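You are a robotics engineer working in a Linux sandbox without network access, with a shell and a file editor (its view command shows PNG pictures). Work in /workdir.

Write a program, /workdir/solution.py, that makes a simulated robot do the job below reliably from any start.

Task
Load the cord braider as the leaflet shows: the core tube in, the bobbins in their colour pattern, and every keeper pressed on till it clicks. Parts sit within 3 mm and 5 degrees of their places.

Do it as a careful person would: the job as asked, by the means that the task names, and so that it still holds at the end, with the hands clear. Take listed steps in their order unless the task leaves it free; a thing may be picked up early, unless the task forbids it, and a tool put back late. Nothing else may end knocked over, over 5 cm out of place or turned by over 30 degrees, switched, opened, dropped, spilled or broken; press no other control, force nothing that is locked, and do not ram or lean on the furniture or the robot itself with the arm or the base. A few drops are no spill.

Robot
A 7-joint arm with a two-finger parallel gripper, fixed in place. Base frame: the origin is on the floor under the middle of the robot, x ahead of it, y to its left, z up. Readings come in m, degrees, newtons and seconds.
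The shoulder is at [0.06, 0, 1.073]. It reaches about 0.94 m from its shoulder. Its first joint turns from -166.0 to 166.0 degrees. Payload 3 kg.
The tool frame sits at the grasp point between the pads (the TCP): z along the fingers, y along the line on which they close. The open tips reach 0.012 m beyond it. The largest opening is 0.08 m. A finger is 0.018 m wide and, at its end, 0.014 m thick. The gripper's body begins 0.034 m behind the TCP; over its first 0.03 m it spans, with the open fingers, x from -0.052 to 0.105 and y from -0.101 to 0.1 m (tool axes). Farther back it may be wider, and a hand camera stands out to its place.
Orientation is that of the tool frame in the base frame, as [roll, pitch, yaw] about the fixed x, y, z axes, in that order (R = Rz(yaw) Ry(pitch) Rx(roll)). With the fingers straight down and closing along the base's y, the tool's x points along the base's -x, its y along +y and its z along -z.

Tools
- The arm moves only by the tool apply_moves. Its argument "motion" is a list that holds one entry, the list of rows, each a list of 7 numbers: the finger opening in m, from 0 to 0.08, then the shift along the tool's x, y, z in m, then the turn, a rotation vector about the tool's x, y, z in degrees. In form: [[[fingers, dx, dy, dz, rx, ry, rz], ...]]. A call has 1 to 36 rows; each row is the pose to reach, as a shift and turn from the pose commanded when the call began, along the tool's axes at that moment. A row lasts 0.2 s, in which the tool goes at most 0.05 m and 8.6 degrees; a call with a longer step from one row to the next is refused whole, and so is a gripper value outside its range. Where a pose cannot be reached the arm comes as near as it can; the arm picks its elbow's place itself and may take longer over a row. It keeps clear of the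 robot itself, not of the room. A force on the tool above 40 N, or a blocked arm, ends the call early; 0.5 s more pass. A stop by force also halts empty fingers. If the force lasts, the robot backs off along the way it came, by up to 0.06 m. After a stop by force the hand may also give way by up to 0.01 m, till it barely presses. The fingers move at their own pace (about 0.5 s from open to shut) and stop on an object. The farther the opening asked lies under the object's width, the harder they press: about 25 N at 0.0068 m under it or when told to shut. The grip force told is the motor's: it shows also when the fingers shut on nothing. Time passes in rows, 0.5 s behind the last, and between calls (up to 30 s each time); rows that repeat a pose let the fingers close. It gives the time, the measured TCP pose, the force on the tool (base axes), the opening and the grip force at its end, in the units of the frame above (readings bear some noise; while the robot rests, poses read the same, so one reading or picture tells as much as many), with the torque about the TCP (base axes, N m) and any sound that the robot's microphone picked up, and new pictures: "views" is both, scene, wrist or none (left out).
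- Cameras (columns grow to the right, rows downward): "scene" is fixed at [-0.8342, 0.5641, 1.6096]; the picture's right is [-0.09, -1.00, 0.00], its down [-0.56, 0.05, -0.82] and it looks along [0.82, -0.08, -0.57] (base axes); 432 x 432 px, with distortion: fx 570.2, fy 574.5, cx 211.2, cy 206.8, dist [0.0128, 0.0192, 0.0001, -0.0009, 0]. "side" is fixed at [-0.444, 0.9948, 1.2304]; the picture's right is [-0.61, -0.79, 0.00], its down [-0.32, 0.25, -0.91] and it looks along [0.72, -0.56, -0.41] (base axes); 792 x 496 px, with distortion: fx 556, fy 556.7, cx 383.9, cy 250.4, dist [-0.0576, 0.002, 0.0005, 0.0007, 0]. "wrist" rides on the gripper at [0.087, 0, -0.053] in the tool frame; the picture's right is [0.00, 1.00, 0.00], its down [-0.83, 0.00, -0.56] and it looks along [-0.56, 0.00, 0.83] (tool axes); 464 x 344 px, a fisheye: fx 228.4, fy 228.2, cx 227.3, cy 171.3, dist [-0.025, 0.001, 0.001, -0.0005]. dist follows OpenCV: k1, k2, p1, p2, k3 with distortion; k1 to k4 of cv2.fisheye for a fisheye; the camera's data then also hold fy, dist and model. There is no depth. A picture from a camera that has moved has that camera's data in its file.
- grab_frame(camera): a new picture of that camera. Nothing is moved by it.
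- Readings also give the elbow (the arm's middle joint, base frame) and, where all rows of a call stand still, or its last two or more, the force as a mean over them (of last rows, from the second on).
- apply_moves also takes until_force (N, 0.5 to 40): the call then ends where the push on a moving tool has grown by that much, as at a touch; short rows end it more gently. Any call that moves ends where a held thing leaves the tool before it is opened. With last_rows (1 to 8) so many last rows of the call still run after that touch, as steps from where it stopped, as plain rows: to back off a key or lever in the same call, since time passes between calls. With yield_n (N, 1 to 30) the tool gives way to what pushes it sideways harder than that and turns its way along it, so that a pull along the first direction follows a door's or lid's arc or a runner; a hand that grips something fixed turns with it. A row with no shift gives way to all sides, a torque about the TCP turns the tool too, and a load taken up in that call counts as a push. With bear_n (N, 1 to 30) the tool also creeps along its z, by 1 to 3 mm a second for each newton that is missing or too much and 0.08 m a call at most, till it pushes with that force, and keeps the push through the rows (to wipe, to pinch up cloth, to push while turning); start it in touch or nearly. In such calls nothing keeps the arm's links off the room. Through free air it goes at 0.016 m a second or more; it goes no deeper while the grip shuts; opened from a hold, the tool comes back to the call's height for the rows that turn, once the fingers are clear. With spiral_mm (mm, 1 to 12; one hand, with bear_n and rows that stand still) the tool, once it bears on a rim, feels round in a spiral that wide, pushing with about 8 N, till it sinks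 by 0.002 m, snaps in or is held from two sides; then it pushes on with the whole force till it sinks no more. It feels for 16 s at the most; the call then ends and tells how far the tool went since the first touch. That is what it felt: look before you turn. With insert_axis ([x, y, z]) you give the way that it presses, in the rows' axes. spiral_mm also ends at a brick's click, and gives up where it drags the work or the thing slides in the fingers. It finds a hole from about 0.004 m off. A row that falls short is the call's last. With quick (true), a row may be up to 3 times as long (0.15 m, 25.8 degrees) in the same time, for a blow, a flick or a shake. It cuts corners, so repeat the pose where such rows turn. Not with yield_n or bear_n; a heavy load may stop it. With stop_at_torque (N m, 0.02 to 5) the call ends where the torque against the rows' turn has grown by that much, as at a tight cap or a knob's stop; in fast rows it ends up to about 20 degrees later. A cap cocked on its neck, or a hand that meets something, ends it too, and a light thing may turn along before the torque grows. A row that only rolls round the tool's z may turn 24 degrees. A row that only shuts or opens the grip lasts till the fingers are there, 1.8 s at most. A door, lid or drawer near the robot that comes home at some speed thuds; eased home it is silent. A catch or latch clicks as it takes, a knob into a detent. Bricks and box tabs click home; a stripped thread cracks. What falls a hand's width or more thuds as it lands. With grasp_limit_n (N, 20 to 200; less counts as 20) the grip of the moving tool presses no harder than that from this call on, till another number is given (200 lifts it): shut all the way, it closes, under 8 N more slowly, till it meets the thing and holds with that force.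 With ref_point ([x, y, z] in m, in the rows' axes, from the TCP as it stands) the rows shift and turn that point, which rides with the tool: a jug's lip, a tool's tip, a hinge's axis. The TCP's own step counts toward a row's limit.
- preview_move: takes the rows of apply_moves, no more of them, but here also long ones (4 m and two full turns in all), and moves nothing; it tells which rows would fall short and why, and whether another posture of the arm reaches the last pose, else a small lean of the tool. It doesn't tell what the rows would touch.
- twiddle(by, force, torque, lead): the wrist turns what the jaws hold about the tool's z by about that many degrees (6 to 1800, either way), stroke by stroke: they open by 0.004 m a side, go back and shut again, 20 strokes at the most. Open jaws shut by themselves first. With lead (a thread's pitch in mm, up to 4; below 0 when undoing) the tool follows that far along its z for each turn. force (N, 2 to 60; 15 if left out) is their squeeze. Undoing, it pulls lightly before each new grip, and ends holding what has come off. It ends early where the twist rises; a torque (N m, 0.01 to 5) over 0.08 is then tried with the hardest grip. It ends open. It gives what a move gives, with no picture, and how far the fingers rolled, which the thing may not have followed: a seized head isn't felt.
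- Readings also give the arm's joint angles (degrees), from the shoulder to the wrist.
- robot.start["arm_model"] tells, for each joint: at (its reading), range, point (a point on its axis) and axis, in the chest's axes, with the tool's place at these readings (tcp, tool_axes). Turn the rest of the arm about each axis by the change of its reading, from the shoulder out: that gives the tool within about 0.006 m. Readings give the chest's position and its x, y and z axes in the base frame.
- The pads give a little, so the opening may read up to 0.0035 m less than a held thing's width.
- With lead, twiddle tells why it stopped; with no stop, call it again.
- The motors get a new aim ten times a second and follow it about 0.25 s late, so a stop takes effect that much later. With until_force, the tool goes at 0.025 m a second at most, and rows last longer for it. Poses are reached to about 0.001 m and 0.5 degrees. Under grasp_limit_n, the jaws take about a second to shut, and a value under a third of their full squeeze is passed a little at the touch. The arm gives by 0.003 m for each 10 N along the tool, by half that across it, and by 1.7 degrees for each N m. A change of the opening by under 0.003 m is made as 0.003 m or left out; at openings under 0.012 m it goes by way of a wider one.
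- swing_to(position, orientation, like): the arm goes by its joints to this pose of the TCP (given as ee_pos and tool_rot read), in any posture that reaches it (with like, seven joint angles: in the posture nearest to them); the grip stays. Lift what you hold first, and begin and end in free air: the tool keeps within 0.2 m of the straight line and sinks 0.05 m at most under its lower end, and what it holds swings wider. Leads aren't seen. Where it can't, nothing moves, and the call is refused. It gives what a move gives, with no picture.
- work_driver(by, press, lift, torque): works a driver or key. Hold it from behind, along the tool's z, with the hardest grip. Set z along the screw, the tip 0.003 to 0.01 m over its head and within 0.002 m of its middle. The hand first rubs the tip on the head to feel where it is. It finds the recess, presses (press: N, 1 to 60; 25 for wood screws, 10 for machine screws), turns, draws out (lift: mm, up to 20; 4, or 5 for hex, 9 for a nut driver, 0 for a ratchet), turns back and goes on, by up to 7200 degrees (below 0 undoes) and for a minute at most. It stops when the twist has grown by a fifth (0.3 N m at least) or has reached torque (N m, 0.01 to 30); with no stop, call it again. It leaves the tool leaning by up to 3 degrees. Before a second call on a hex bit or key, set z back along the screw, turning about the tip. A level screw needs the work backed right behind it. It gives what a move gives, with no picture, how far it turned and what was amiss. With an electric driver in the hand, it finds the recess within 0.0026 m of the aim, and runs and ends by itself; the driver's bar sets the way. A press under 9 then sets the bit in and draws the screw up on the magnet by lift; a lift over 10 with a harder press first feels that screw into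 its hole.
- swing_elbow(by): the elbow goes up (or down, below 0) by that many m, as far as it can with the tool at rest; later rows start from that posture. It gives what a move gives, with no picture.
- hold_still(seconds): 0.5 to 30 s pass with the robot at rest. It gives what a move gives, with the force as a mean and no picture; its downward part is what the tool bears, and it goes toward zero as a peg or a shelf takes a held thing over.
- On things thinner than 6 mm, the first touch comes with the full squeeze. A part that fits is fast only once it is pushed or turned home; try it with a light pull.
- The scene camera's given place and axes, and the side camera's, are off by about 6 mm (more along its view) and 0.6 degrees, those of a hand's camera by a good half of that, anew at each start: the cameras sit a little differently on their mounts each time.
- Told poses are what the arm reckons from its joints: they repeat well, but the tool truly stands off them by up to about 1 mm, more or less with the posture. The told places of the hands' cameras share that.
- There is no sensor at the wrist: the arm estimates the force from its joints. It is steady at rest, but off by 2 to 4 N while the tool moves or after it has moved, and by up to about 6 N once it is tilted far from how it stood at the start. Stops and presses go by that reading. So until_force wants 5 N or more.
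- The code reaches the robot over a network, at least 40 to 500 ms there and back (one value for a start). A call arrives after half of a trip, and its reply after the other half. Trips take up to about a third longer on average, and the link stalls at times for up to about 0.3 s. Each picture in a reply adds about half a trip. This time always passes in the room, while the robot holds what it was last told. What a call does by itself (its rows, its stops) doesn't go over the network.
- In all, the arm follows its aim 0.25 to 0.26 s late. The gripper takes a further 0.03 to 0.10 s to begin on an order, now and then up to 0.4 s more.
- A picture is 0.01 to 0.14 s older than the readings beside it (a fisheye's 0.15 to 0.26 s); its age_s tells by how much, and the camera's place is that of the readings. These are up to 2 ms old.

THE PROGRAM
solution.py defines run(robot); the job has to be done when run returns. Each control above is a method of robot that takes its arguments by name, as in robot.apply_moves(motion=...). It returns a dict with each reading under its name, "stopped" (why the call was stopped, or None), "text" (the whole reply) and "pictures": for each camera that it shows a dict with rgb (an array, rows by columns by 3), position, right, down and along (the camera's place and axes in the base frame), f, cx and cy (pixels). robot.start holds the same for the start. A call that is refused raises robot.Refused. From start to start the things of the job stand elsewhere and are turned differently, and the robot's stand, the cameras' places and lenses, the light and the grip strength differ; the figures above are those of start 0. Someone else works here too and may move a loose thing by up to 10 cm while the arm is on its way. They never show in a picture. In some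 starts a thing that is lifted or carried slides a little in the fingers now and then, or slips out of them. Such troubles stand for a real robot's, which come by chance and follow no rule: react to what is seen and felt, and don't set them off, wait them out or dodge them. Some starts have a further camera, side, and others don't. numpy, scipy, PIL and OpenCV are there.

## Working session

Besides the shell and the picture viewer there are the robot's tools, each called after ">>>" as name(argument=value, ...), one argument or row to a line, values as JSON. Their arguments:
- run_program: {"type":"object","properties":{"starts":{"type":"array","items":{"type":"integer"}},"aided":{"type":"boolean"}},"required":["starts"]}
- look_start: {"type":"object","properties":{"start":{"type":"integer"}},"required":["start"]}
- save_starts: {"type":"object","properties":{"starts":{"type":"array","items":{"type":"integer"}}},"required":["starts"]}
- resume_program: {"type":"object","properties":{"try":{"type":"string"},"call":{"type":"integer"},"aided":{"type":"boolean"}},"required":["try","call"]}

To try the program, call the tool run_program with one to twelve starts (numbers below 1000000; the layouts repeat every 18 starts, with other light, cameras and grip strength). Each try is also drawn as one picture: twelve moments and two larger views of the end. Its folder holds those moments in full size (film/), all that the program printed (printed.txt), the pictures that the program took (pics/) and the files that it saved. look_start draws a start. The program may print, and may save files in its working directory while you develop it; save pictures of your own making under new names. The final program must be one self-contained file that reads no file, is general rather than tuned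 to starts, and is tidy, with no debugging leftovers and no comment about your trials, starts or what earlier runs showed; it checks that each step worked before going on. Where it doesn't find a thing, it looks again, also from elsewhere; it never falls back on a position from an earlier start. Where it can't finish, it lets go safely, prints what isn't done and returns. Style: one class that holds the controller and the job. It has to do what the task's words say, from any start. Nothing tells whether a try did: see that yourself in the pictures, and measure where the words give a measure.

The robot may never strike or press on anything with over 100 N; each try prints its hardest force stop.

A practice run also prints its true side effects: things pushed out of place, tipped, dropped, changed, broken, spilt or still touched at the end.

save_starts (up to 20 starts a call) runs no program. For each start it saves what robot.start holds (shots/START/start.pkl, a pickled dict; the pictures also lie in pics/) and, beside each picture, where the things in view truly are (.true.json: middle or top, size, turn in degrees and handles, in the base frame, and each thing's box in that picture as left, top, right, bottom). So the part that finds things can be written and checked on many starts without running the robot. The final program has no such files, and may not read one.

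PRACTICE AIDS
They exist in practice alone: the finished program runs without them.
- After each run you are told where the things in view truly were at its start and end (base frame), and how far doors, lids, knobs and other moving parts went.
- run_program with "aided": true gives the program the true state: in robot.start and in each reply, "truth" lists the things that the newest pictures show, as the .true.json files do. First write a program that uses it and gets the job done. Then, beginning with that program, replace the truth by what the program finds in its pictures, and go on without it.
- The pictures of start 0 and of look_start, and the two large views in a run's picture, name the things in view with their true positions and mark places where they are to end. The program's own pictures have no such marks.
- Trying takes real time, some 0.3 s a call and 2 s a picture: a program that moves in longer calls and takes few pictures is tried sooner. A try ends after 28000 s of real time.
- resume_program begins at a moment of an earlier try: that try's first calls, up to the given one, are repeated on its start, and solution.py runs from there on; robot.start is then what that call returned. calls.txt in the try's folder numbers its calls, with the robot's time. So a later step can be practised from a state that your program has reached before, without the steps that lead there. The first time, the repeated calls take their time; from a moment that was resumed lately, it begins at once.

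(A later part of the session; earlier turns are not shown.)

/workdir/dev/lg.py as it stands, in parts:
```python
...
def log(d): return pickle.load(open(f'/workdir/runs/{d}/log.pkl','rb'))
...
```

View /workdir/runs/023_start82/film.png

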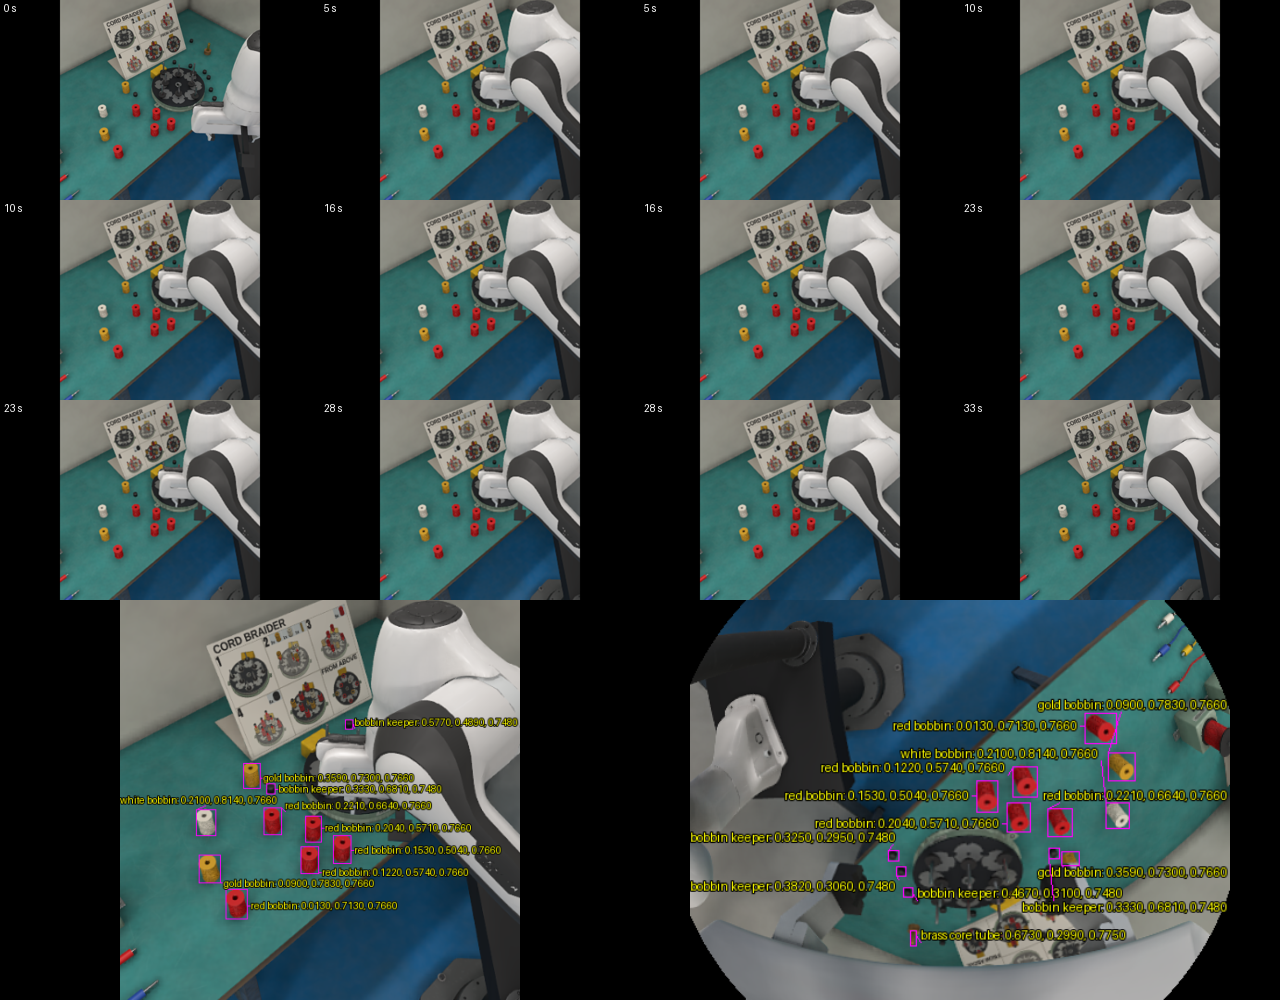

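```bash
cd /workdir/dev; cat src/c_arm.py; python3 - <<'E'
from lg import *
L=log('023_start82')
for i,(n,k,o) in enumerate(L):
    if n=='start': print(i,n,o.get('joint angles'),o.get('elbow'),o['ee_pos'],o['tool_rot']); continue
    if n in('apply_moves','swing_elbow'): print(i,n,{a:b for a,b in k.items() if a!='motion'},o.get('joint angles'),o.get('elbow'),o['ee_pos'],o['tool_rot'])
    if n in ('swing_elbow','preview_move') and i<33: print('   ',o['text'][:700])
E
```

```text
class BraiderLoader:
    """The controller and the job."""

    def __init__(self, robot):
        self.robot = robot
        self.reading = robot.start
        self.grip = OPEN
        self.clicks = 0
        self.shoulder = np.add(robot.start["chest position"], robot.start["arm_model"]["point"][0])
        wrist = told_camera(robot.start["pictures"]["wrist"])
        self.camera_offset = wrist.axes @ (wrist.eye - robot.start["ee_pos"])
        self.correction, self.white_balance = np.zeros(10), np.ones(3, np.float32)
        self.centre = self.north = self.bench = self.bench_chroma = None
        self.sheet = self.floor = self.floor_seen = None
        self.parts, self.seats, self.mounted, self.held = [], [], [], None

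    # Moving the arm

    def tool(self):
        """The measured place and axes of the tool."""
        axes = Rotation.from_euler("xyz", self.reading["tool_rot"], degrees=True).as_matrix()
        return np.array(self.reading["ee_pos"], float), axes

    def pose(self):
        place, axes = self.tool()
        yaw = direction(axes[:, 1]) - 90
        pitch = np.degrees(np.arctan2(axes[:, 2] @ heading(yaw), -axes[2, 2]))
        return np.array([*place, yaw, pitch])

    def polar(self, pose):
        """A pose as radius and bearing from the shoulder, height, twist of the wrist and pitch."""
        x, y = pose[0] - self.shoulder[0], pose[1] - self.shoulder[1]
        bearing = direction((x, y))
        twist = (pose[3] - bearing + 135) % 360 - 135
        return np.array([np.hypot(x, y), bearing, pose[2], twist, pose[4]])

    def from_polar(self, radius, bearing, height, twist, pitch):
        x, y, _ = self.shoulder + radius * heading(bearing)
        return np.array([x, y, height, bearing + twist, pitch])

    def route(self, stops):
        """Poses a row apart that swing round the shoulder from stop to stop, pausing at each."""
        poses = []
        for a, b in zip(map(self.polar, stops[:-1]), map(self.polar, stops[1:])):
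            d = b - a
            length = np.linalg.norm([d[0], np.radians(d[1]) * max(a[0], b[0]), d[2]])
            count = 1 + int(max(length / ROW_SHIFT, np.hypot(d[1] + d[3], d[4]) / ROW_TURN))
            poses += [self.from_polar(*step) for step in [*np.linspace(a, b, count + 1)[1:], b]]
        return np.array(poses)

    def rows(self, poses):
        place, axes = self.tool()
        turns = [Rotation.from_matrix(axes.T @ tool_axes(*pose[3:])) for pose in poses]
        return [[self.grip, *((pose[:3] - place) @ axes), *turn.as_rotvec(degrees=True)]
                for pose, turn in zip(poses, turns)]

    def apply(self, rows, **options):
        self.reading = self.robot.apply_moves(motion=[np.array(rows, float).tolist()], **options)
        self.clicks += "snap" in str(self.reading.get("heard"))
        return not self.reading["stopped"]

    def move(self, *stops, **options):
        """Goes through the stops; tells whether it came to the last one unhindered."""
        poses = self.route([self.pose(), *stops])
        return all(self.apply(self.rows(poses[first:first + ROWS_PER_CALL]), **options)
                   for first in range(0, len(poses), ROWS_PER_CALL))

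    def settle(self, pose):
        """Takes out what is left of the error at a pose in free air."""
        for _ in range(3):
            if np.linalg.norm((self.pose() - pose)[:3]) < 0.0004:
                break
            self.move(pose)
        return np.linalg.norm((self.pose() - pose)[:3]) < 0.002

    def nudge(self, shift, rows=1, **options):
        """Shifts the aim, whatever the load on the tool, and rests there for a steady force."""
        steps = np.outer(np.r_[np.linspace(0, 1, rows + 1)[1:], 1, 1], shift @ self.tool()[1])
        return self.apply([[self.grip, *step, 0, 0, 0] for step in steps], **options)

    def force(self):
        return np.array(self.reading.get("mean force", self.reading["wrist_force"]))

        self.grip = opening
        self.nudge(np.zeros(3))

    def mend_posture(self):
        """Brings the elbow back on top, and wrist and shoulder back round if they have flipped."""
        radius, bearing, height, twist, pitch = self.polar(self.pose())
        aside = heading(bearing + 90) @ (self.reading["elbow"] - self.shoulder)
        if np.abs(self.reading["joint angles"])[[2, 4]].max() > 90:
            self.note("flipped", self.polar(self.pose()), self.reading["joint angles"])
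            height = max(height, self.bench + 0.25)
            self.move(*[self.from_polar(r, bearing, height, twist, pitch)
                        for r in (radius, min(radius, 0.45))])
            self.note("  raised", self.polar(self.pose()), self.reading["joint angles"])
            goal = self.from_polar(0.42, bearing, self.bench + 0.32, 0, 0)
            turn = Rotation.from_matrix(tool_axes(*goal[3:])).as_euler("xyz", degrees=True)
            with suppress(self.robot.Refused):
                self.reading = self.robot.swing_to(
                    position=goal[:3].tolist(), orientation=turn.tolist(),
                    like=[float(bearing), -20, 0, 140, 0, 60, 0])
            self.note("  swung", self.polar(self.pose()), self.reading["joint angles"], self.reading["stopped"])
        elif abs(aside) > 0.08 and abs(pitch) < 10:
            self.reading = self.robot.swing_elbow(by=0.2)
            self.note("elbow", aside, heading(bearing + 90) @ (self.reading["elbow"] - self.shoulder), self.reading["joint angles"])

    def reachable(self, stops):
        """Whether the arm says that it can follow the route through these stops."""
        poses = self.route([self.pose(), *stops])
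        poses = poses[::-1][::1 + len(poses) // ROWS_PER_CALL][::-1]
        try:
            reply = self.robot.preview_move(motion=[np.array(self.rows(poses), float).tolist()])
        except self.robot.Refused:
            return False
        return "would fall short" not in reply

    # Pictures

    def snapshot(self):
        """A picture of the hand's camera, with the state of the hand."""
        shot = told_camera(self.robot.grab_frame(camera="wrist")["pictures"]["wrist"])
        shot.place, shot.tool = self.tool()
        shot.eye = shot.place + self.camera_offset @ shot.axes
        shot.opening = self.reading["opening"]
        return shot

    def look_from(self, pose):
        self.move(pose)
        return self.snapshot()

    def developed(self, shot, hiding=()):
        """A shot with the camera corrected and its pixels labelled; solids may hide some."""
        cam = adjusted(shot, self.correction)
        smooth = cv2.GaussianBlur(cam.rgb * self.white_balance, (0, 0), 0.7)
        cam.contrast = smooth @ np.float32([[1, 0, 0.2], [-1, 1, 0.2], [0, -1, 0.2]])
        cam.brightness = smooth.mean(2)
        cam.labels = labelled(smooth, self.bench_chroma)
        hand = [box_points((low[0], y, low[2]), (high[0], min(y + 0.02, high[1]), high[2]), 0.01)
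                for low, high in hand_boxes(shot.opening)[:6]
                for y in np.arange(low[1], high[1], 0.02)]
        rows, columns = np.indices(cam.labels.shape)
        cam.labels[np.hypot(columns - cam.c[0], rows - cam.c[1]) > cam.f[0]] = BLIND
        cam.labels[silhouettes(cam, [cam.place + box @ cam.tool.T for box in hand], 6)] = BLIND
        cam.labels[silhouettes(cam, hiding, 1)] = BLIND
        return cam

0 start [54.6, -43.3, 49.1, 132.5, 31.5, 80.6, 88.9] [-0.0929, -0.1078, 1.34] [-0.1273, 0.3708, 1.1405] [179.9, 0.1, 180.0]
1 apply_moves {} [-2.4, -88.6, 52.9, 122.3, 68.3, 121.1, 50.3] [-0.252, 0.079, 1.1309] [-0.0481, 0.4331, 1.1408] [-179.9, -1.9, 179.1]
3 apply_moves {} [-7.2, -91.3, 53.2, 122.1, 71.1, 122.5, 48.0] [-0.2461, 0.1051, 1.1151] [-0.0266, 0.446, 1.1301] [-179.9, -1.8, 178.1]
5 apply_moves {} [-7.4, -91.2, 53.5, 122.1, 71.1, 122.3, 47.9] [-0.246, 0.1071, 1.1161] [-0.0245, 0.4473, 1.1293] [-179.9, -1.8, 178.1]
7 apply_moves {} [-7.5, -91.1, 53.6, 122.3, 71.1, 122.1, 47.6] [-0.245, 0.1068, 1.116] [-0.0217, 0.4471, 1.1284] [-179.9, -1.8, 178.0]
9 apply_moves {} [-7.7, -91.0, 53.8, 122.3, 71.1, 121.9, 47.0] [-0.245, 0.1079, 1.1159] [-0.0197, 0.4487, 1.127] [-179.9, -1.9, 178.5]
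11 apply_moves {} [-7.8, -91.0, 54.0, 122.3, 71.2, 121.7, 46.9] [-0.2449, 0.109, 1.116] [-0.019, 0.4496, 1.1261] [-179.9, -1.8, 178.6]
13 apply_moves {} [-7.8, -91.0, 54.0, 122.3, 71.2, 121.7, 46.9] [-0.2449, 0.109, 1.116] [-0.0191, 0.4496, 1.1261] [-179.9, -1.8, 178.6]
15 apply_moves {} [-7.8, -91.0, 54.0, 122.3, 71.2, 121.7, 46.9] [-0.2449, 0.109, 1.116] [-0.0191, 0.4496, 1.1261] [-179.9, -1.8, 178.6]
17 apply_moves {} [-7.8, -91.0, 54.0, 122.3, 71.2, 121.7, 46.9] [-0.2449, 0.109, 1.116] [-0.0191, 0.4496, 1.1261] [-179.9, -1.8, 178.6]
19 apply_moves {} [-7.8, -91.0, 54.0, 122.3, 71.2, 121.7, 46.9] [-0.2449, 0.109, 1.116] [-0.0191, 0.4496, 1.1261] [-179.9, -1.8, 178.6]
21 apply_moves {} [-7.8, -91.0, 54.0, 122.3, 71.2, 121.7, 46.9] [-0.2449, 0.109, 1.116] [-0.0191, 0.4496, 1.1261] [-179.9, -1.8, 178.6]
23 apply_moves {} [-7.8, -91.0, 54.0, 122.3, 71.2, 121.7, 46.9] [-0.2449, 0.109, 1.116] [-0.0191, 0.4496, 1.1261] [-179.9, -1.8, 178.6]
25 swing_elbow {'by': 0.2} [-7.8, -91.0, 54.0, 122.3, 71.2, 121.7, 46.9] [-0.2449, 0.109, 1.116] [-0.0191, 0.4496, 1.1261] [-179.9, -1.8, 178.6]
    t: 22.5
ee_pos: [-0.0191, 0.4496, 1.1261]
tool_rot: [-179.9, -1.8, 178.6]
wrist_force: [-1.0, -0.5, -0.7]
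torque: [0.02, 0.02, 0.12]
opening: 0.0799
finger_force: 0.0
joint angles: [-7.8, -91.0, 54.0, 122.3, 71.2, 121.7, 46.9]
elbow: [-0.2449, 0.109, 1.116]
out of reach, approached as far as the arm can: row 1
chest position: [0.0001, 0.0001, 1.0729]
chest axes: [[1.0, 0.0, 0.0], [0.0, 1.0, 0.0], [0.0, 0.0, 1.0]]
    would fall short: row 3, 4, 5, 6, 7, 8, 9, 10, 11, 12, 13, 14, 15, 16, 17, 18, 19, 20, 21, 22, 23, 24, 25, 26, 27, 28 (row 3: the arm would meet the robot's body; short by 0.027 m and 2.0 degrees; another posture of the arm reaches the last pose)
    would fall short: row 3, 4, 5, 6, 7, 8, 9, 10, 11, 12, 13, 14, 15, 16, 17, 18, 19, 20, 21, 22, 23, 24, 25, 26, 27, 28, 29, 30 (row 3: the arm would meet the robot's body; short by 0.003 m and 0.0 degrees; another posture of the arm reaches the last pose)
    would fall short: row 3, 4, 5, 6, 7, 8, 9, 10, 11, 12, 13, 14, 15, 16, 17, 18, 19, 20, 21, 22, 23, 24, 25, 26, 27, 28 (row 3: the arm would meet the robot's body; short by 0.027 m and 2.0 degrees; another posture of the arm reaches the last pose)
29 swing_elbow {'by': 0.2} [-7.8, -91.0, 54.0, 122.3, 71.2, 121.7, 46.9] [-0.2449, 0.109, 1.116] [-0.0191, 0.4496, 1.1261] [-179.9, -1.8, 178.6]
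    t: 24.0
ee_pos: [-0.0191, 0.4496, 1.1261]
tool_rot: [-179.9, -1.8, 178.6]
wrist_force: [-1.0, -0.5, -0.7]
torque: [0.02, 0.02, 0.13]
opening: 0.0799
finger_force: 0.1
joint angles: [-7.8, -91.0, 54.0, 122.3, 71.2, 121.7, 46.9]
elbow: [-0.2449, 0.109, 1.116]
out of reach, approached as far as the arm can: row 1
chest position: [0.0001, 0.0001, 1.0729]
chest axes: [[1.0, 0.0, 0.0], [0.0, 1.0, 0.0], [0.0, 0.0, 1.0]]
    would fall short: row 3, 4, 5, 6, 7, 8, 9, 10, 11, 12, 13, 14, 15, 16, 17, 18, 19, 20, 21, 22, 23, 24, 25, 26, 27 (row 3: the arm would meet the robot's body; short by 0.028 m and 2.0 degrees; another posture of the arm reaches the last pose)
    would fall short: row 3, 4, 5, 6, 7, 8, 9, 10, 11, 12, 13, 14, 15, 16, 17, 18, 19, 20, 21, 22, 23, 24, 25, 26, 27, 28, 29, 30 (row 3: the arm would meet the robot's body; short by 0.003 m and 0.0 degrees; another posture of the arm reaches the last pose)
    would fall short: row 3, 4, 5, 6, 7, 8, 9, 10, 11, 12, 13, 14, 15, 16, 17, 18, 19, 20, 21, 22, 23, 24, 25, 26, 27 (row 3: the arm would meet the robot's body; short by 0.028 m and 2.0 degrees; another posture of the arm reaches the last pose)
33 swing_elbow {'by': 0.2} [-7.8, -91.0, 54.0, 122.3, 71.2, 121.7, 46.9] [-0.2449, 0.109, 1.116] [-0.0191, 0.4496, 1.1261] [-179.9, -1.8, 178.6]
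37 swing_elbow {'by': 0.2} [-7.8, -91.0, 54.0, 122.3, 71.2, 121.7, 46.9] [-0.2449, 0.109, 1.116] [-0.0191, 0.4496, 1.1261] [-179.9, -1.8, 178.6]
41 swing_elbow {'by': 0.2} [-7.8, -91.0, 54.0, 122.3, 71.2, 121.7, 46.9] [-0.2449, 0.109, 1.116] [-0.0191, 0.4496, 1.1261] [-179.9, -1.8, 178.6]
45 swing_elbow {'by': 0.2} [-7.8, -91.0, 54.0, 122.3, 71.2, 121.7, 46.9] [-0.2449, 0.109, 1.116] [-0.0191, 0.4496, 1.1261] [-179.9, -1.8, 178.6]
49 swing_elbow {'by': 0.2} [-7.8, -91.0, 54.0, 122.3, 71.2, 121.7, 46.9] [-0.2449, 0.109, 1.116] [-0.0191, 0.4496, 1.1261] [-179.9, -1.8, 178.6]
53 apply_moves {} [-7.8, -91.0, 54.0, 122.3, 71.2, 121.7, 46.9] [-0.2449, 0.109, 1.116] [-0.0191, 0.4496, 1.1261] [-179.9, -1.8, 178.6]
```

```bash
cd /workdir/dev; cat src/z_job.py | sed -n '/def survey/,$p'; python3 - <<'E'
from lg import *
import os,re
seen={}
for d in sorted(glob.glob('/workdir/runs/0[12]*_start*/log.pkl')):
    name=d.split('/')[-2]; s=int(name.split('start')[1])
    if s in seen or int(name[:3])<16: continue
    try: L=log(name)
    except Exception as e: continue
    o=L[0][2]
    if o['t']>0: continue
    p=np.array(o['ee_pos']); sh=np.add(o['chest position'],o['arm_model']['point'][0])
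    b=np.arctan2(p[1]-sh[1],p[0]-sh[0]); aside=np.array([-np.sin(b),np.cos(b),0])@(np.array(o['elbow'])-sh)
    ap=[x[2] for x in L[1:] if x[0]=='apply_moves']
    seen[s]=(s%18,s,o['joint angles'],round(aside,3),round(np.hypot(*(p-sh)[:2]),3),p[2],ap[0]['joint angles'])
for v in sorted(seen.values()): print(*v)
E
```

```text
    def survey(self):
        """Finds the braider, reads the leaflet, lists the seats in its order, finds the parts."""
        shots = self.measure_braider()
        self.learn_colours(shots)
        for shot in shots + [self.find_leaflet()]:
            self.observe(shot)
        pattern = self.read_pattern()
        rare_first = sorted(range(8), key=lambda index: pattern.count(pattern[index]) > 2)
        self.seats = [self.seat("tube"), *[self.seat(pattern[i], i) for i in rare_first],
                      *[self.seat("keeper", i) for i in range(8)]]
        for north, west, yaw in LOOKOUTS:
            place = self.on_braider([north, west, 0])
            self.look_over(place, 0.22, self.polar(np.array([*place, self.north + yaw, 0]))[3])
        self.note("parts", pattern, {kind: len(self.known(kind)) for kind in KINDS})
        self.search(self.all_found)

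    def withdraw(self):
        """Sets down what is still held and takes the open hand clear of everything."""
        if self.holding():
            self.lower_to(raised(self.pose(), self.bench - self.pose()[2]))
            self.let_go(0.07)
        if self.seats:
            self.move(raised(self.pose(), max(0, self.centre[2] + 0.16 - self.pose()[2])))
        self.set_grip(OPEN)

    def run(self):
        try:
            self.survey()
            self.free_keepers()
            for seat in self.seats:
                self.mount(seat)
        except Exception as reason:
            self.note("stopped", __import__("traceback").format_exc())
            print(f"Stopped: {reason}.")
        self.withdraw()
        left = [seat.name for seat in self.seats if not seat.done] if self.seats else ["everything"]
        print(f"Not done: {', '.join(left)}." if left else "The braider is loaded.")


def run(robot):
    BraiderLoader(robot).run()
0 36 [34.8, -20.8, 0.3, 136.5, 0.1, 64.3, 35.1] 0.001 0.435 1.0982 [44.6, 3.2, 14.1, 109.7, 7.7, 73.0, 52.3]
0 54 [37.5, -12.6, 1.0, 133.5, 0.3, 59.2, 38.3] 0.001 0.472 1.0667 [44.7, 6.5, 10.3, 110.2, 7.5, 69.2, 52.2]
0 72 [66.4, -7.6, 1.4, 123.5, 0.2, 64.1, 67.6] 0.001 0.509 1.0963 [59.5, -0.8, -5.7, 114.8, 8.4, 72.0, 51.3]
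1 37 [52.2, -2.2, 0.7, 126.6, 0.0, 55.5, 52.8] 0.0 0.522 1.0362 [54.6, 14.7, 5.2, 103.0, 7.5, 68.4, 52.5]
1 55 [59.4, -4.1, 0.0, 120.9, 0.2, 63.1, 59.9] 0.0 0.528 1.0878 [59.5, 13.1, 2.1, 98.0, 8.1, 74.8, 52.4]
1 73 [27.0, -4.7, 0.2, 130.3, 0.0, 54.3, 27.2] 0.0 0.504 1.0312 [44.9, 16.7, 17.1, 100.9, 3.5, 68.6, 55.3]
2 38 [64.0, -19.6, 23.9, 137.0, 8.9, 61.5, 82.6] 0.045 0.444 1.0764 [49.8, 7.1, 11.1, 108.0, 7.2, 70.8, 52.5]
2 56 [65.2, -22.2, 19.7, 133.1, 7.9, 68.1, 80.6] 0.044 0.439 1.1203 [53.3, 4.4, 8.1, 104.9, 7.8, 76.8, 52.7]
2 74 [63.6, -27.5, 26.8, 139.8, 13.2, 65.6, 82.2] 0.072 0.414 1.0958 [49.9, 4.2, 14.3, 108.8, 7.5, 73.0, 52.7]
3 39 [-15.0, -27.0, -1.0, 140.7, -0.5, 66.3, -15.6] -0.002 0.403 1.1064 [-3.0, 15.2, 15.1, 93.0, 4.5, 77.8, 55.4]
3 57 [59.4, -23.7, 1.0, 147.6, 0.5, 56.2, 60.1] 0.002 0.401 1.0431 [32.5, 17.6, -23.0, 99.9, 15.8, 70.8, 47.2]
3 75 [2.2, -17.2, 1.4, 132.8, 0.4, 64.3, 3.3] 0.002 0.456 1.1009 [5.5, 17.3, 5.8, 90.3, 6.5, 78.2, 54.4]
4 22 [77.2, -16.5, 0.7, 129.9, 0.2, 66.6, 77.8] 0.001 0.462 1.1155 [54.6, -3.9, -20.3, 115.4, 7.0, 74.3, 52.8]
4 40 [56.8, -3.5, 0.2, 123.5, 0.0, 60.0, 57.0] 0.0 0.525 1.0658 [43.6, -1.0, -11.1, 119.5, 8.4, 67.7, 51.0]
4 58 [68.7, -5.9, 1.2, 120.6, 0.2, 65.4, 69.8] 0.001 0.521 1.1031 [50.7, -1.8, -14.2, 114.9, 8.0, 72.9, 51.8]
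4 76 [70.2, -6.2, 17.3, 116.9, 2.0, 69.0, 86.7] 0.009 0.525 1.1281 [42.5, -3.0, -7.5, 112.6, 7.9, 76.3, 52.3]
5 41 [20.8, -33.4, 2.2, 142.3, 1.4, 71.2, 22.4] 0.008 0.373 1.1288 [34.7, 1.7, 24.7, 107.1, 7.8, 77.0, 53.0]
5 59 [64.4, -19.1, 0.9, 140.9, 0.4, 58.4, 65.1] 0.002 0.432 1.0596 [61.0, 2.4, -4.5, 116.3, 9.2, 67.4, 50.9]
5 77 [60.6, -3.7, 1.8, 120.7, 0.1, 62.9, 62.3] 0.001 0.53 1.0855 [58.5, 3.0, -0.3, 111.7, 8.5, 71.4, 51.5]
6 42 [-2.7, -33.8, -0.9, 156.4, -0.6, 57.4, -3.2] -0.003 0.349 1.0372 [0.4, 8.7, 10.5, 111.3, 7.3, 66.1, 52.2]
6 60 [71.1, -19.3, -10.5, 130.9, -3.7, 68.1, 62.6] -0.02 0.45 1.1242 [40.1, 5.5, -35.8, 104.0, 11.4, 78.0, 50.1]
6 78 [1.6, -23.2, -32.2, 144.7, -14.6, 56.1, -20.4] -0.07 0.42 1.0358 [18.6, 9.8, -11.1, 109.7, 10.8, 67.0, 49.5]
7 25 [-13.9, -26.9, -1.0, 144.2, -0.5, 62.7, -14.5] -0.003 0.398 1.0826 [-33.5, -15.9, -5.1, 133.3, 7.4, 68.5, 51.1]
7 43 [11.6, -31.8, 0.1, 154.7, 0.0, 57.2, 11.6] 0.001 0.359 1.0394 [-22.4, -17.6, -18.9, 140.7, 3.2, 61.7, 53.4]
7 61 [0.5, -15.2, -0.7, 132.2, -0.2, 63.0, -0.1] -0.001 0.464 1.0919 [-25.3, -18.3, -15.8, 133.6, 3.7, 69.7, 54.0]
7 79 [-63.6, -27.0, -1.2, 137.9, -0.6, 69.1, -64.4] -0.004 0.407 1.1252 [-67.6, -18.6, 24.2, 127.5, 15.5, 76.7, 44.5]
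8 26 [44.3, -21.3, 0.0, 135.8, 0.0, 65.4, 44.3] 0.0 0.434 1.1058 [21.3, 3.2, -19.7, 108.7, 9.7, 74.2, 51.0]
8 44 [35.6, -30.7, 1.2, 139.9, 0.7, 70.9, 36.4] 0.004 0.387 1.1316 [15.7, 4.8, -14.6, 102.8, 9.2, 78.6, 51.9]
8 62 [20.4, -22.9, -46.4, 133.4, -18.2, 64.0, -15.5] -0.093 0.46 1.0812 [30.5, 5.2, -31.1, 110.2, 11.4, 71.9, 49.3]
8 80 [46.2, -25.5, -0.5, 139.7, -0.2, 65.8, 45.9] -0.001 0.411 1.1042 [22.2, 7.2, -20.5, 104.0, 10.9, 75.4, 50.3]
9 27 [-1.0, -25.1, -1.4, 143.6, -0.7, 61.5, -1.9] -0.004 0.406 1.0762 [22.5, 8.7, 26.9, 106.9, 4.4, 71.0, 54.6]
9 45 [74.9, -14.7, 0.5, 127.7, 0.1, 67.1, 75.2] 0.001 0.473 1.1183 [58.7, 8.1, -12.2, 100.4, 9.8, 77.8, 51.4]
9 63 [70.1, -28.3, 17.1, 143.6, 8.9, 64.0, 81.3] 0.049 0.397 1.0859 [46.4, 7.2, -2.6, 106.1, 8.8, 72.6, 51.6]
9 81 [17.7, -34.7, -0.5, 153.1, -0.3, 61.7, 17.5] -0.002 0.353 1.0623 [29.4, 7.8, 17.3, 109.4, 6.1, 68.8, 53.4]
10 28 [32.7, -20.1, 0.7, 138.3, 0.3, 61.8, 33.2] 0.002 0.434 1.0821 [40.0, 9.7, 11.0, 103.7, 6.6, 72.4, 53.4]
10 46 [42.3, -19.2, 1.2, 137.1, 0.4, 62.0, 43.2] 0.002 0.44 1.0844 [45.3, 8.6, 6.3, 104.7, 7.4, 72.9, 52.8]
10 64 [48.7, -15.9, 41.8, 126.8, 11.6, 65.7, 84.6] 0.058 0.487 1.1021 [30.5, 7.5, 24.4, 104.3, 5.3, 74.6, 54.6]
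10 82 [54.6, -43.3, 49.1, 132.5, 31.5, 80.6, 88.9] 0.185 0.415 1.1405 [-2.4, -88.6, 52.9, 122.3, 68.3, 121.1, 50.3]
11 29 [25.4, -11.4, 2.2, 128.5, 0.5, 62.7, 27.3] 0.003 0.486 1.0905 [31.9, 5.6, 10.9, 107.8, 7.5, 72.6, 52.8]
11 47 [30.2, -14.2, 1.1, 137.6, 0.3, 56.6, 31.1] 0.001 0.456 1.0504 [34.0, 7.2, 7.1, 111.6, 8.0, 67.1, 51.6]
11 65 [24.7, -30.5, 1.7, 152.9, 1.0, 57.6, 25.6] 0.005 0.367 1.0441 [31.0, 11.1, 12.1, 107.6, 6.5, 67.4, 53.0]
11 83 [52.8, -13.6, 1.2, 134.2, 0.3, 59.3, 53.8] 0.002 0.466 1.0675 [45.6, 5.8, -4.9, 110.8, 9.5, 69.7, 50.8]
12 30 [62.3, -9.4, 0.5, 130.9, 0.0, 58.5, 62.8] 0.001 0.489 1.0608 [53.4, 19.2, -4.0, 93.2, 10.0, 73.9, 51.7]
12 48 [59.1, -21.8, 32.5, 140.0, 13.4, 59.4, 82.7] 0.067 0.436 1.0585 [36.5, 16.7, 15.4, 98.0, 4.1, 71.5, 55.0]
12 66 [72.0, -15.8, 0.3, 134.1, 0.1, 61.7, 72.2] 0.0 0.458 1.0829 [58.5, 18.8, -7.8, 90.7, 10.7, 76.8, 51.4]
12 84 [53.1, -44.8, -31.5, 154.1, -23.4, 67.8, 38.7] -0.133 0.337 1.0658 [73.0, 21.8, -29.2, 91.7, 18.7, 76.1, 46.3]
13 31 [71.5, -20.9, 0.7, 133.8, 0.3, 67.1, 72.0] 0.001 0.439 1.1175 [63.7, 4.0, -8.0, 105.8, 8.7, 76.2, 51.7]
13 49 [66.9, -4.9, 43.4, 121.9, 3.8, 61.8, 108.4] 0.017 0.528 1.0766 [39.6, 0.7, 16.2, 115.9, 8.3, 69.4, 51.2]
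13 67 [71.0, -25.5, 1.3, 145.1, 0.7, 60.4, 71.8] 0.003 0.401 1.0687 [65.1, 3.8, -7.1, 113.2, 9.3, 69.2, 50.8]
13 85 [41.6, -18.8, 0.5, 138.4, 0.2, 60.4, 42.0] 0.001 0.439 1.0732 [47.6, 3.7, 8.9, 112.6, 7.8, 69.8, 51.8]
14 14 [-4.7, -20.2, -15.9, 135.8, -6.0, 63.8, -17.1] -0.032 0.442 1.0937 [-17.4, -8.6, -17.1, 123.7, 6.2, 70.3, 52.6]
14 32 [-30.0, -30.0, -2.6, 138.9, -1.4, 71.0, -31.8] -0.009 0.392 1.1343 [-39.4, -10.3, 5.4, 119.7, 9.4, 76.7, 50.7]
14 50 [0.4, -29.4, -51.4, 134.0, -24.5, 67.4, -37.1] -0.128 0.45 1.0882 [-0.9, -11.2, -32.8, 125.7, 2.5, 69.5, 55.6]
14 68 [-66.5, -25.5, -1.0, 147.6, -0.6, 57.7, -67.3] -0.003 0.396 1.0523 [-63.0, -8.4, 23.4, 129.2, 12.4, 65.2, 47.1]
14 86 [4.2, -30.3, 0.3, 145.2, 0.1, 65.0, 4.7] 0.001 0.383 1.0936 [-21.5, -9.6, -14.7, 124.9, 6.0, 70.2, 52.9]
15 33 [22.7, -32.4, 1.7, 149.5, 1.0, 63.0, 23.7] 0.006 0.367 1.0755 [27.1, -9.7, 12.4, 127.6, 10.9, 68.2, 48.3]
15 51 [16.6, -37.1, 1.4, 146.0, 1.0, 71.1, 17.4] 0.005 0.353 1.1214 [22.3, -13.3, 17.2, 124.1, 11.9, 75.2, 48.0]
15 69 [80.4, -19.4, -19.6, 132.5, -7.0, 66.0, 64.7] -0.038 0.451 1.108 [72.7, -12.5, -30.1, 124.2, 2.4, 72.2, 55.8]
15 87 [74.9, -35.2, 0.8, 143.7, 0.5, 71.5, 75.5] 0.003 0.364 1.1277 [62.9, -11.4, -19.3, 121.4, 4.7, 75.2, 54.2]
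16 34 [-20.8, -27.4, -1.1, 145.4, -0.6, 62.0, -21.5] -0.003 0.393 1.0767 [-1.9, 19.7, 18.1, 91.5, 2.6, 75.2, 56.6]
16 52 [66.4, -4.6, 0.3, 115.4, 0.0, 69.2, 66.7] -0.0 0.534 1.1282 [35.1, 19.7, -23.3, 84.5, 15.7, 83.9, 49.2]
16 70 [58.2, -4.2, 1.9, 120.6, 0.2, 63.6, 60.0] 0.0 0.528 1.0906 [28.7, 22.1, -15.5, 85.5, 14.3, 79.5, 49.7]
17 35 [-1.5, -10.7, -2.0, 132.8, -0.4, 57.9, -3.2] -0.002 0.479 1.058 [7.8, -3.7, 12.0, 123.9, 9.6, 66.2, 49.7]
17 53 [46.9, -18.7, 0.0, 136.9, 0.0, 61.7, 46.9] -0.0 0.442 1.0825 [34.7, -3.2, -11.1, 119.6, 7.9, 69.5, 51.5]
17 71 [12.8, -37.2, 0.9, 149.1, 0.5, 68.0, 13.3] 0.003 0.35 1.1003 [11.5, -5.5, 9.4, 119.5, 9.5, 72.2, 50.3]
```

```bash
cd /workdir/dev; cat src/d_braider.py; grep -n "mend_posture\|look_from\|self.move(" src/*.py
```

```text
    # Finding the braider and calibrating the hand's camera on it

    def on_braider(self, local):
        """Base coordinates of points given as north, west and up from the braider's centre."""
        return self.centre + np.asarray(local) @ axes_turned(self.north)

    def spindle(self, index):
        """The foot of a spindle, counted anticlockwise from the north."""
        return self.on_braider(SPINDLE_RINGS[index % 2] * heading(45 * index) + CARRIER_TOP * UP)

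    def carriers(self):
        shapes = (column_points(CARRIER_RADIUS, -CARRIER_TOP, 0),
                  column_points(SPINDLE_RADIUS, 0, SPINDLE_TOP - CARRIER_TOP))
        return [self.spindle(index) + shape for index in range(8) for shape in shapes]

    def match_braider(self, cam, around, span, height):
        """The best match of the gears at this height: score, centre and the drive box's side."""
        step = 0.004
        offsets = np.arange(-span, span, step)
        plane = grid(around[0] + offsets, around[1] + offsets, [height])[:, :, 0]
        image = np.log(sample(cam.rgb.min(2), project(cam, plane)) + np.float32(12))
        turns = np.arange(0, 45, 3)
        scores = np.array([correlate(image, *gear_template(turn, step)) for turn in turns])
        best = np.unravel_index(scores.argmax(), scores.shape)
        centre, sides = plane[best[1:]], turns[best[0]] + 45 * np.arange(8)
        patch = box_points((0.135, -0.03, 0), (0.165, 0.03, 0), 0.004)
        patches = np.array([centre + patch @ axes_turned(side) for side in sides])
        yellow = (labelled(sample(cam.rgb, project(cam, patches))) == YELLOW).mean(1)
        return scores[best], centre, sides[np.argmax(yellow)], max(yellow)

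    def above(self, point, height, twist, pitch=0.0, ahead=0.0):
        """A pose at this height over the point, or so far ahead of it along the view."""
        yaw = self.polar(np.array([*point, 0, 0]))[1] + twist
        return np.array([*(point + ahead * heading(yaw))[:2], height, yaw, pitch])

    def braider_guesses(self):
        """Where the fixed cameras suggest that the braider stands, then places all round."""
        height = BENCH_GUESS + GEARS_OVER_BENCH
        for name in ("scene", "side"):
            if name in self.robot.start["pictures"]:
                cam = told_camera(self.robot.start["pictures"][name])
                score, centre, _, _ = self.match_braider(cam, self.shoulder, 0.85, height)
                if score > 0.4 and 0.3 < np.linalg.norm((centre - self.shoulder)[:2]) < 0.72:
                    yield centre
        bearing = self.polar(self.pose())[1]
        for swing in (0, -25, -50, 25, 50, -75, 75, -100):
            yield np.array([*(self.shoulder + 0.45 * heading(bearing + swing))[:2], height])

    def find_braider(self):
        height = max(self.pose()[2], BENCH_GUESS + 0.3)
        for guess in self.braider_guesses():
            for _ in range(2):
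                cam = self.look_from(self.above(guess, height, -60, pitch=-10, ahead=0.03))
                score, centre, north, yellow = max(
                    (self.match_braider(cam, guess, 0.3, guess[2] + dz)
                     for dz in np.arange(-0.045, 0.05, 0.015)), key=lambda match: match[0])
                if score < 0.5:
                    break
                if yellow > 0.4 and np.linalg.norm((centre - guess)[:2]) < 0.08:
                    self.centre, self.north = centre, north
                    return
                guess = centre
        raise RuntimeError("the braider was not found")

    def calibration_shots(self):
        shots = []
        for twist, over, pitch, ahead in ((-80, 0.20, 0, 0.0), (-55, 0.13, 0, -0.03),
                                          (-25, 0.22, 20, -0.10), (0, 0.16, -20, 0.06),
                                          (30, 0.12, 0, 0.02), (60, 0.22, 0, -0.06),
                                          (90, 0.14, 15, -0.05), (115, 0.20, -15, 0.02),
                                          (140, 0.13, 0, -0.04), (165, 0.20, 0, 0.0)):
            pose = self.above(self.centre, self.centre[2] + over, twist, pitch, ahead)
            shots.append(self.look_from(pose))
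        return shots

    def calibrate(self, shots):
        """Fits the braider's pose and the camera's errors to the gears' edges in all shots.

        The unknowns are scaled by how far each may be expected to be off: the braider's place
        and turn, the camera's errors, a bias of all edges, and each shot's own error of pose.
        Tells whether the fit is good.
        """
        spread = np.array([0.02, 0.02, 0.02, 5, *[0.004] * 3, *[0.5] * 3, 2, 2, 2, 0.004, 0.3,
                           *[0.0002] * 3, *[0.03] * 3])
        shared = len(spread) - 6
        start = np.array([*self.centre, self.north])
        points, ways = gear_rims()
        greys = [cv2.GaussianBlur(np.float32(shot.rgb).mean(2), (0, 0), 0.6) for shot in shots]
        blinds = [self.developed(shot).labels == BLIND for shot in shots]
        x = np.zeros(shared + 6 * len(shots))

        def arrange(shot, scaled):
            values = scaled * spread
            *centre, self.north = start + values[:4]
            self.centre = np.array(centre)
            return adjusted(shot, values[4:14] + np.pad(values[shared:], (0, 4))), values[14]

        for shift, reach, tolerance in ((16, 3, 4), (8, 3, 2), (0, 3, 1), (0, 2, 0.5), (0, 2, 0.5)):
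            matrix, vector, misses = np.eye(len(x)), -x.copy(), []
            for number, (shot, grey, blind) in enumerate(zip(shots, greys, blinds)):
                own = np.r_[:shared, shared + 6 * number:shared + 6 * number + 6]
                cam, _ = arrange(shot, x[own])
                rims = self.on_braider(points)
                pixels = project(cam, rims)
                normals = edge_normals(cam, rims, self.on_braider(ways) - self.centre)
                hidden = np.float32(blind | silhouettes(cam, self.carriers(), 2))
                seen = sample(hidden, pixels, outside=1) == 0
                pixels, normals = pixels[seen], normals[seen]
                shifts = grid(*[np.arange(-shift, shift + 1)] * 2).reshape(-1, 1, 2)
                contrast = (sample(grey, pixels + shifts - normals)
                            - sample(grey, pixels + shifts + normals))
                pixels += shifts[np.clip(contrast, -15, 15).sum(1).argmax()]
                edges, strength = find_edges(grey, pixels, normals, reach)
                sharp = strength > 4

                def model(scaled):
                    cam, bias = arrange(shot, scaled)
                    rims = self.on_braider(points[seen][sharp])
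                    return project(cam, rims) + bias * normals[sharp]

                block, pull, miss = edge_equations(model, x[own], edges[sharp], normals[sharp],
                                                   tolerance if not shift else 5 * tolerance)
                gain = (5 if shift else 1) ** 2
                matrix[np.ix_(own, own)] += gain * block
                vector[own] += gain * pull
                misses.append(miss)
            x += np.linalg.solve(matrix, vector)
        arrange(shots[0], np.pad(x[:shared], (0, 6)))
        self.correction = x[4:14] * spread[4:14]
        self.bench = self.centre[2] - GEARS_OVER_BENCH
        self.floor = self.bench_grid(self.centre, 0.9, MAP_STEP)
        self.floor_seen = np.zeros(self.floor.shape[:2], bool)
        self.note("calibrated", self.centre, self.north, self.correction, np.median(np.abs(np.concatenate(misses))), len(np.concatenate(misses)))
        return np.median(np.abs(np.concatenate(misses))) < 0.6

    def measure_braider(self):
        """Finds the braider and calibrates the camera on it; gives the shots that this took."""
        for _ in range(2):
            self.correction = np.zeros(10)
            self.find_braider()
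            shots = self.calibration_shots()
            if self.calibrate(shots):
                return shots
        raise RuntimeError("the braider could not be measured well enough")

src/c_arm.py:74:            self.move(pose)
src/c_arm.py:89:    def mend_posture(self):
src/c_arm.py:96:            self.move(*[self.from_polar(r, bearing, height, twist, pitch)
src/c_arm.py:130:    def look_from(self, pose):
src/c_arm.py:131:        self.move(pose)
src/d_braider.py:53:                cam = self.look_from(self.above(guess, height, -60, pitch=-10, ahead=0.03))
src/d_braider.py:73:            shots.append(self.look_from(pose))
src/f_leaflet.py:30:            shot = self.look_from(self.above(self.centre, self.centre[2] + 0.2, twist, 8))
src/g_plan.py:73:        self.mend_posture()
src/g_plan.py:76:                return self.move(*stops)
src/h_hand.py:30:        return (self.move(raised(pose, 0.008), until_force=TOUCH)
src/h_hand.py:37:        self.move(raised(pose, self.pose()[2] - pose[2]))
src/h_hand.py:103:        self.move(raised(grasp.pose, view[2] - grasp.pose[2]))
src/h_hand.py:109:        self.move(raised(self.pose(), rise))
src/h_hand.py:130:                self.move(raised(pose, 0.075))
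src/h_hand.py:146:            self.move(hover)
src/h_hand.py:156:            self.move(pose, until_force=1.5 * TOUCH)
src/h_hand.py:164:            self.move(raised(pose, depth + HOVER))
src/z_job.py:115:            self.move(raised(self.pose(), max(0, self.centre[2] + 0.16 - self.pose()[2])))
```

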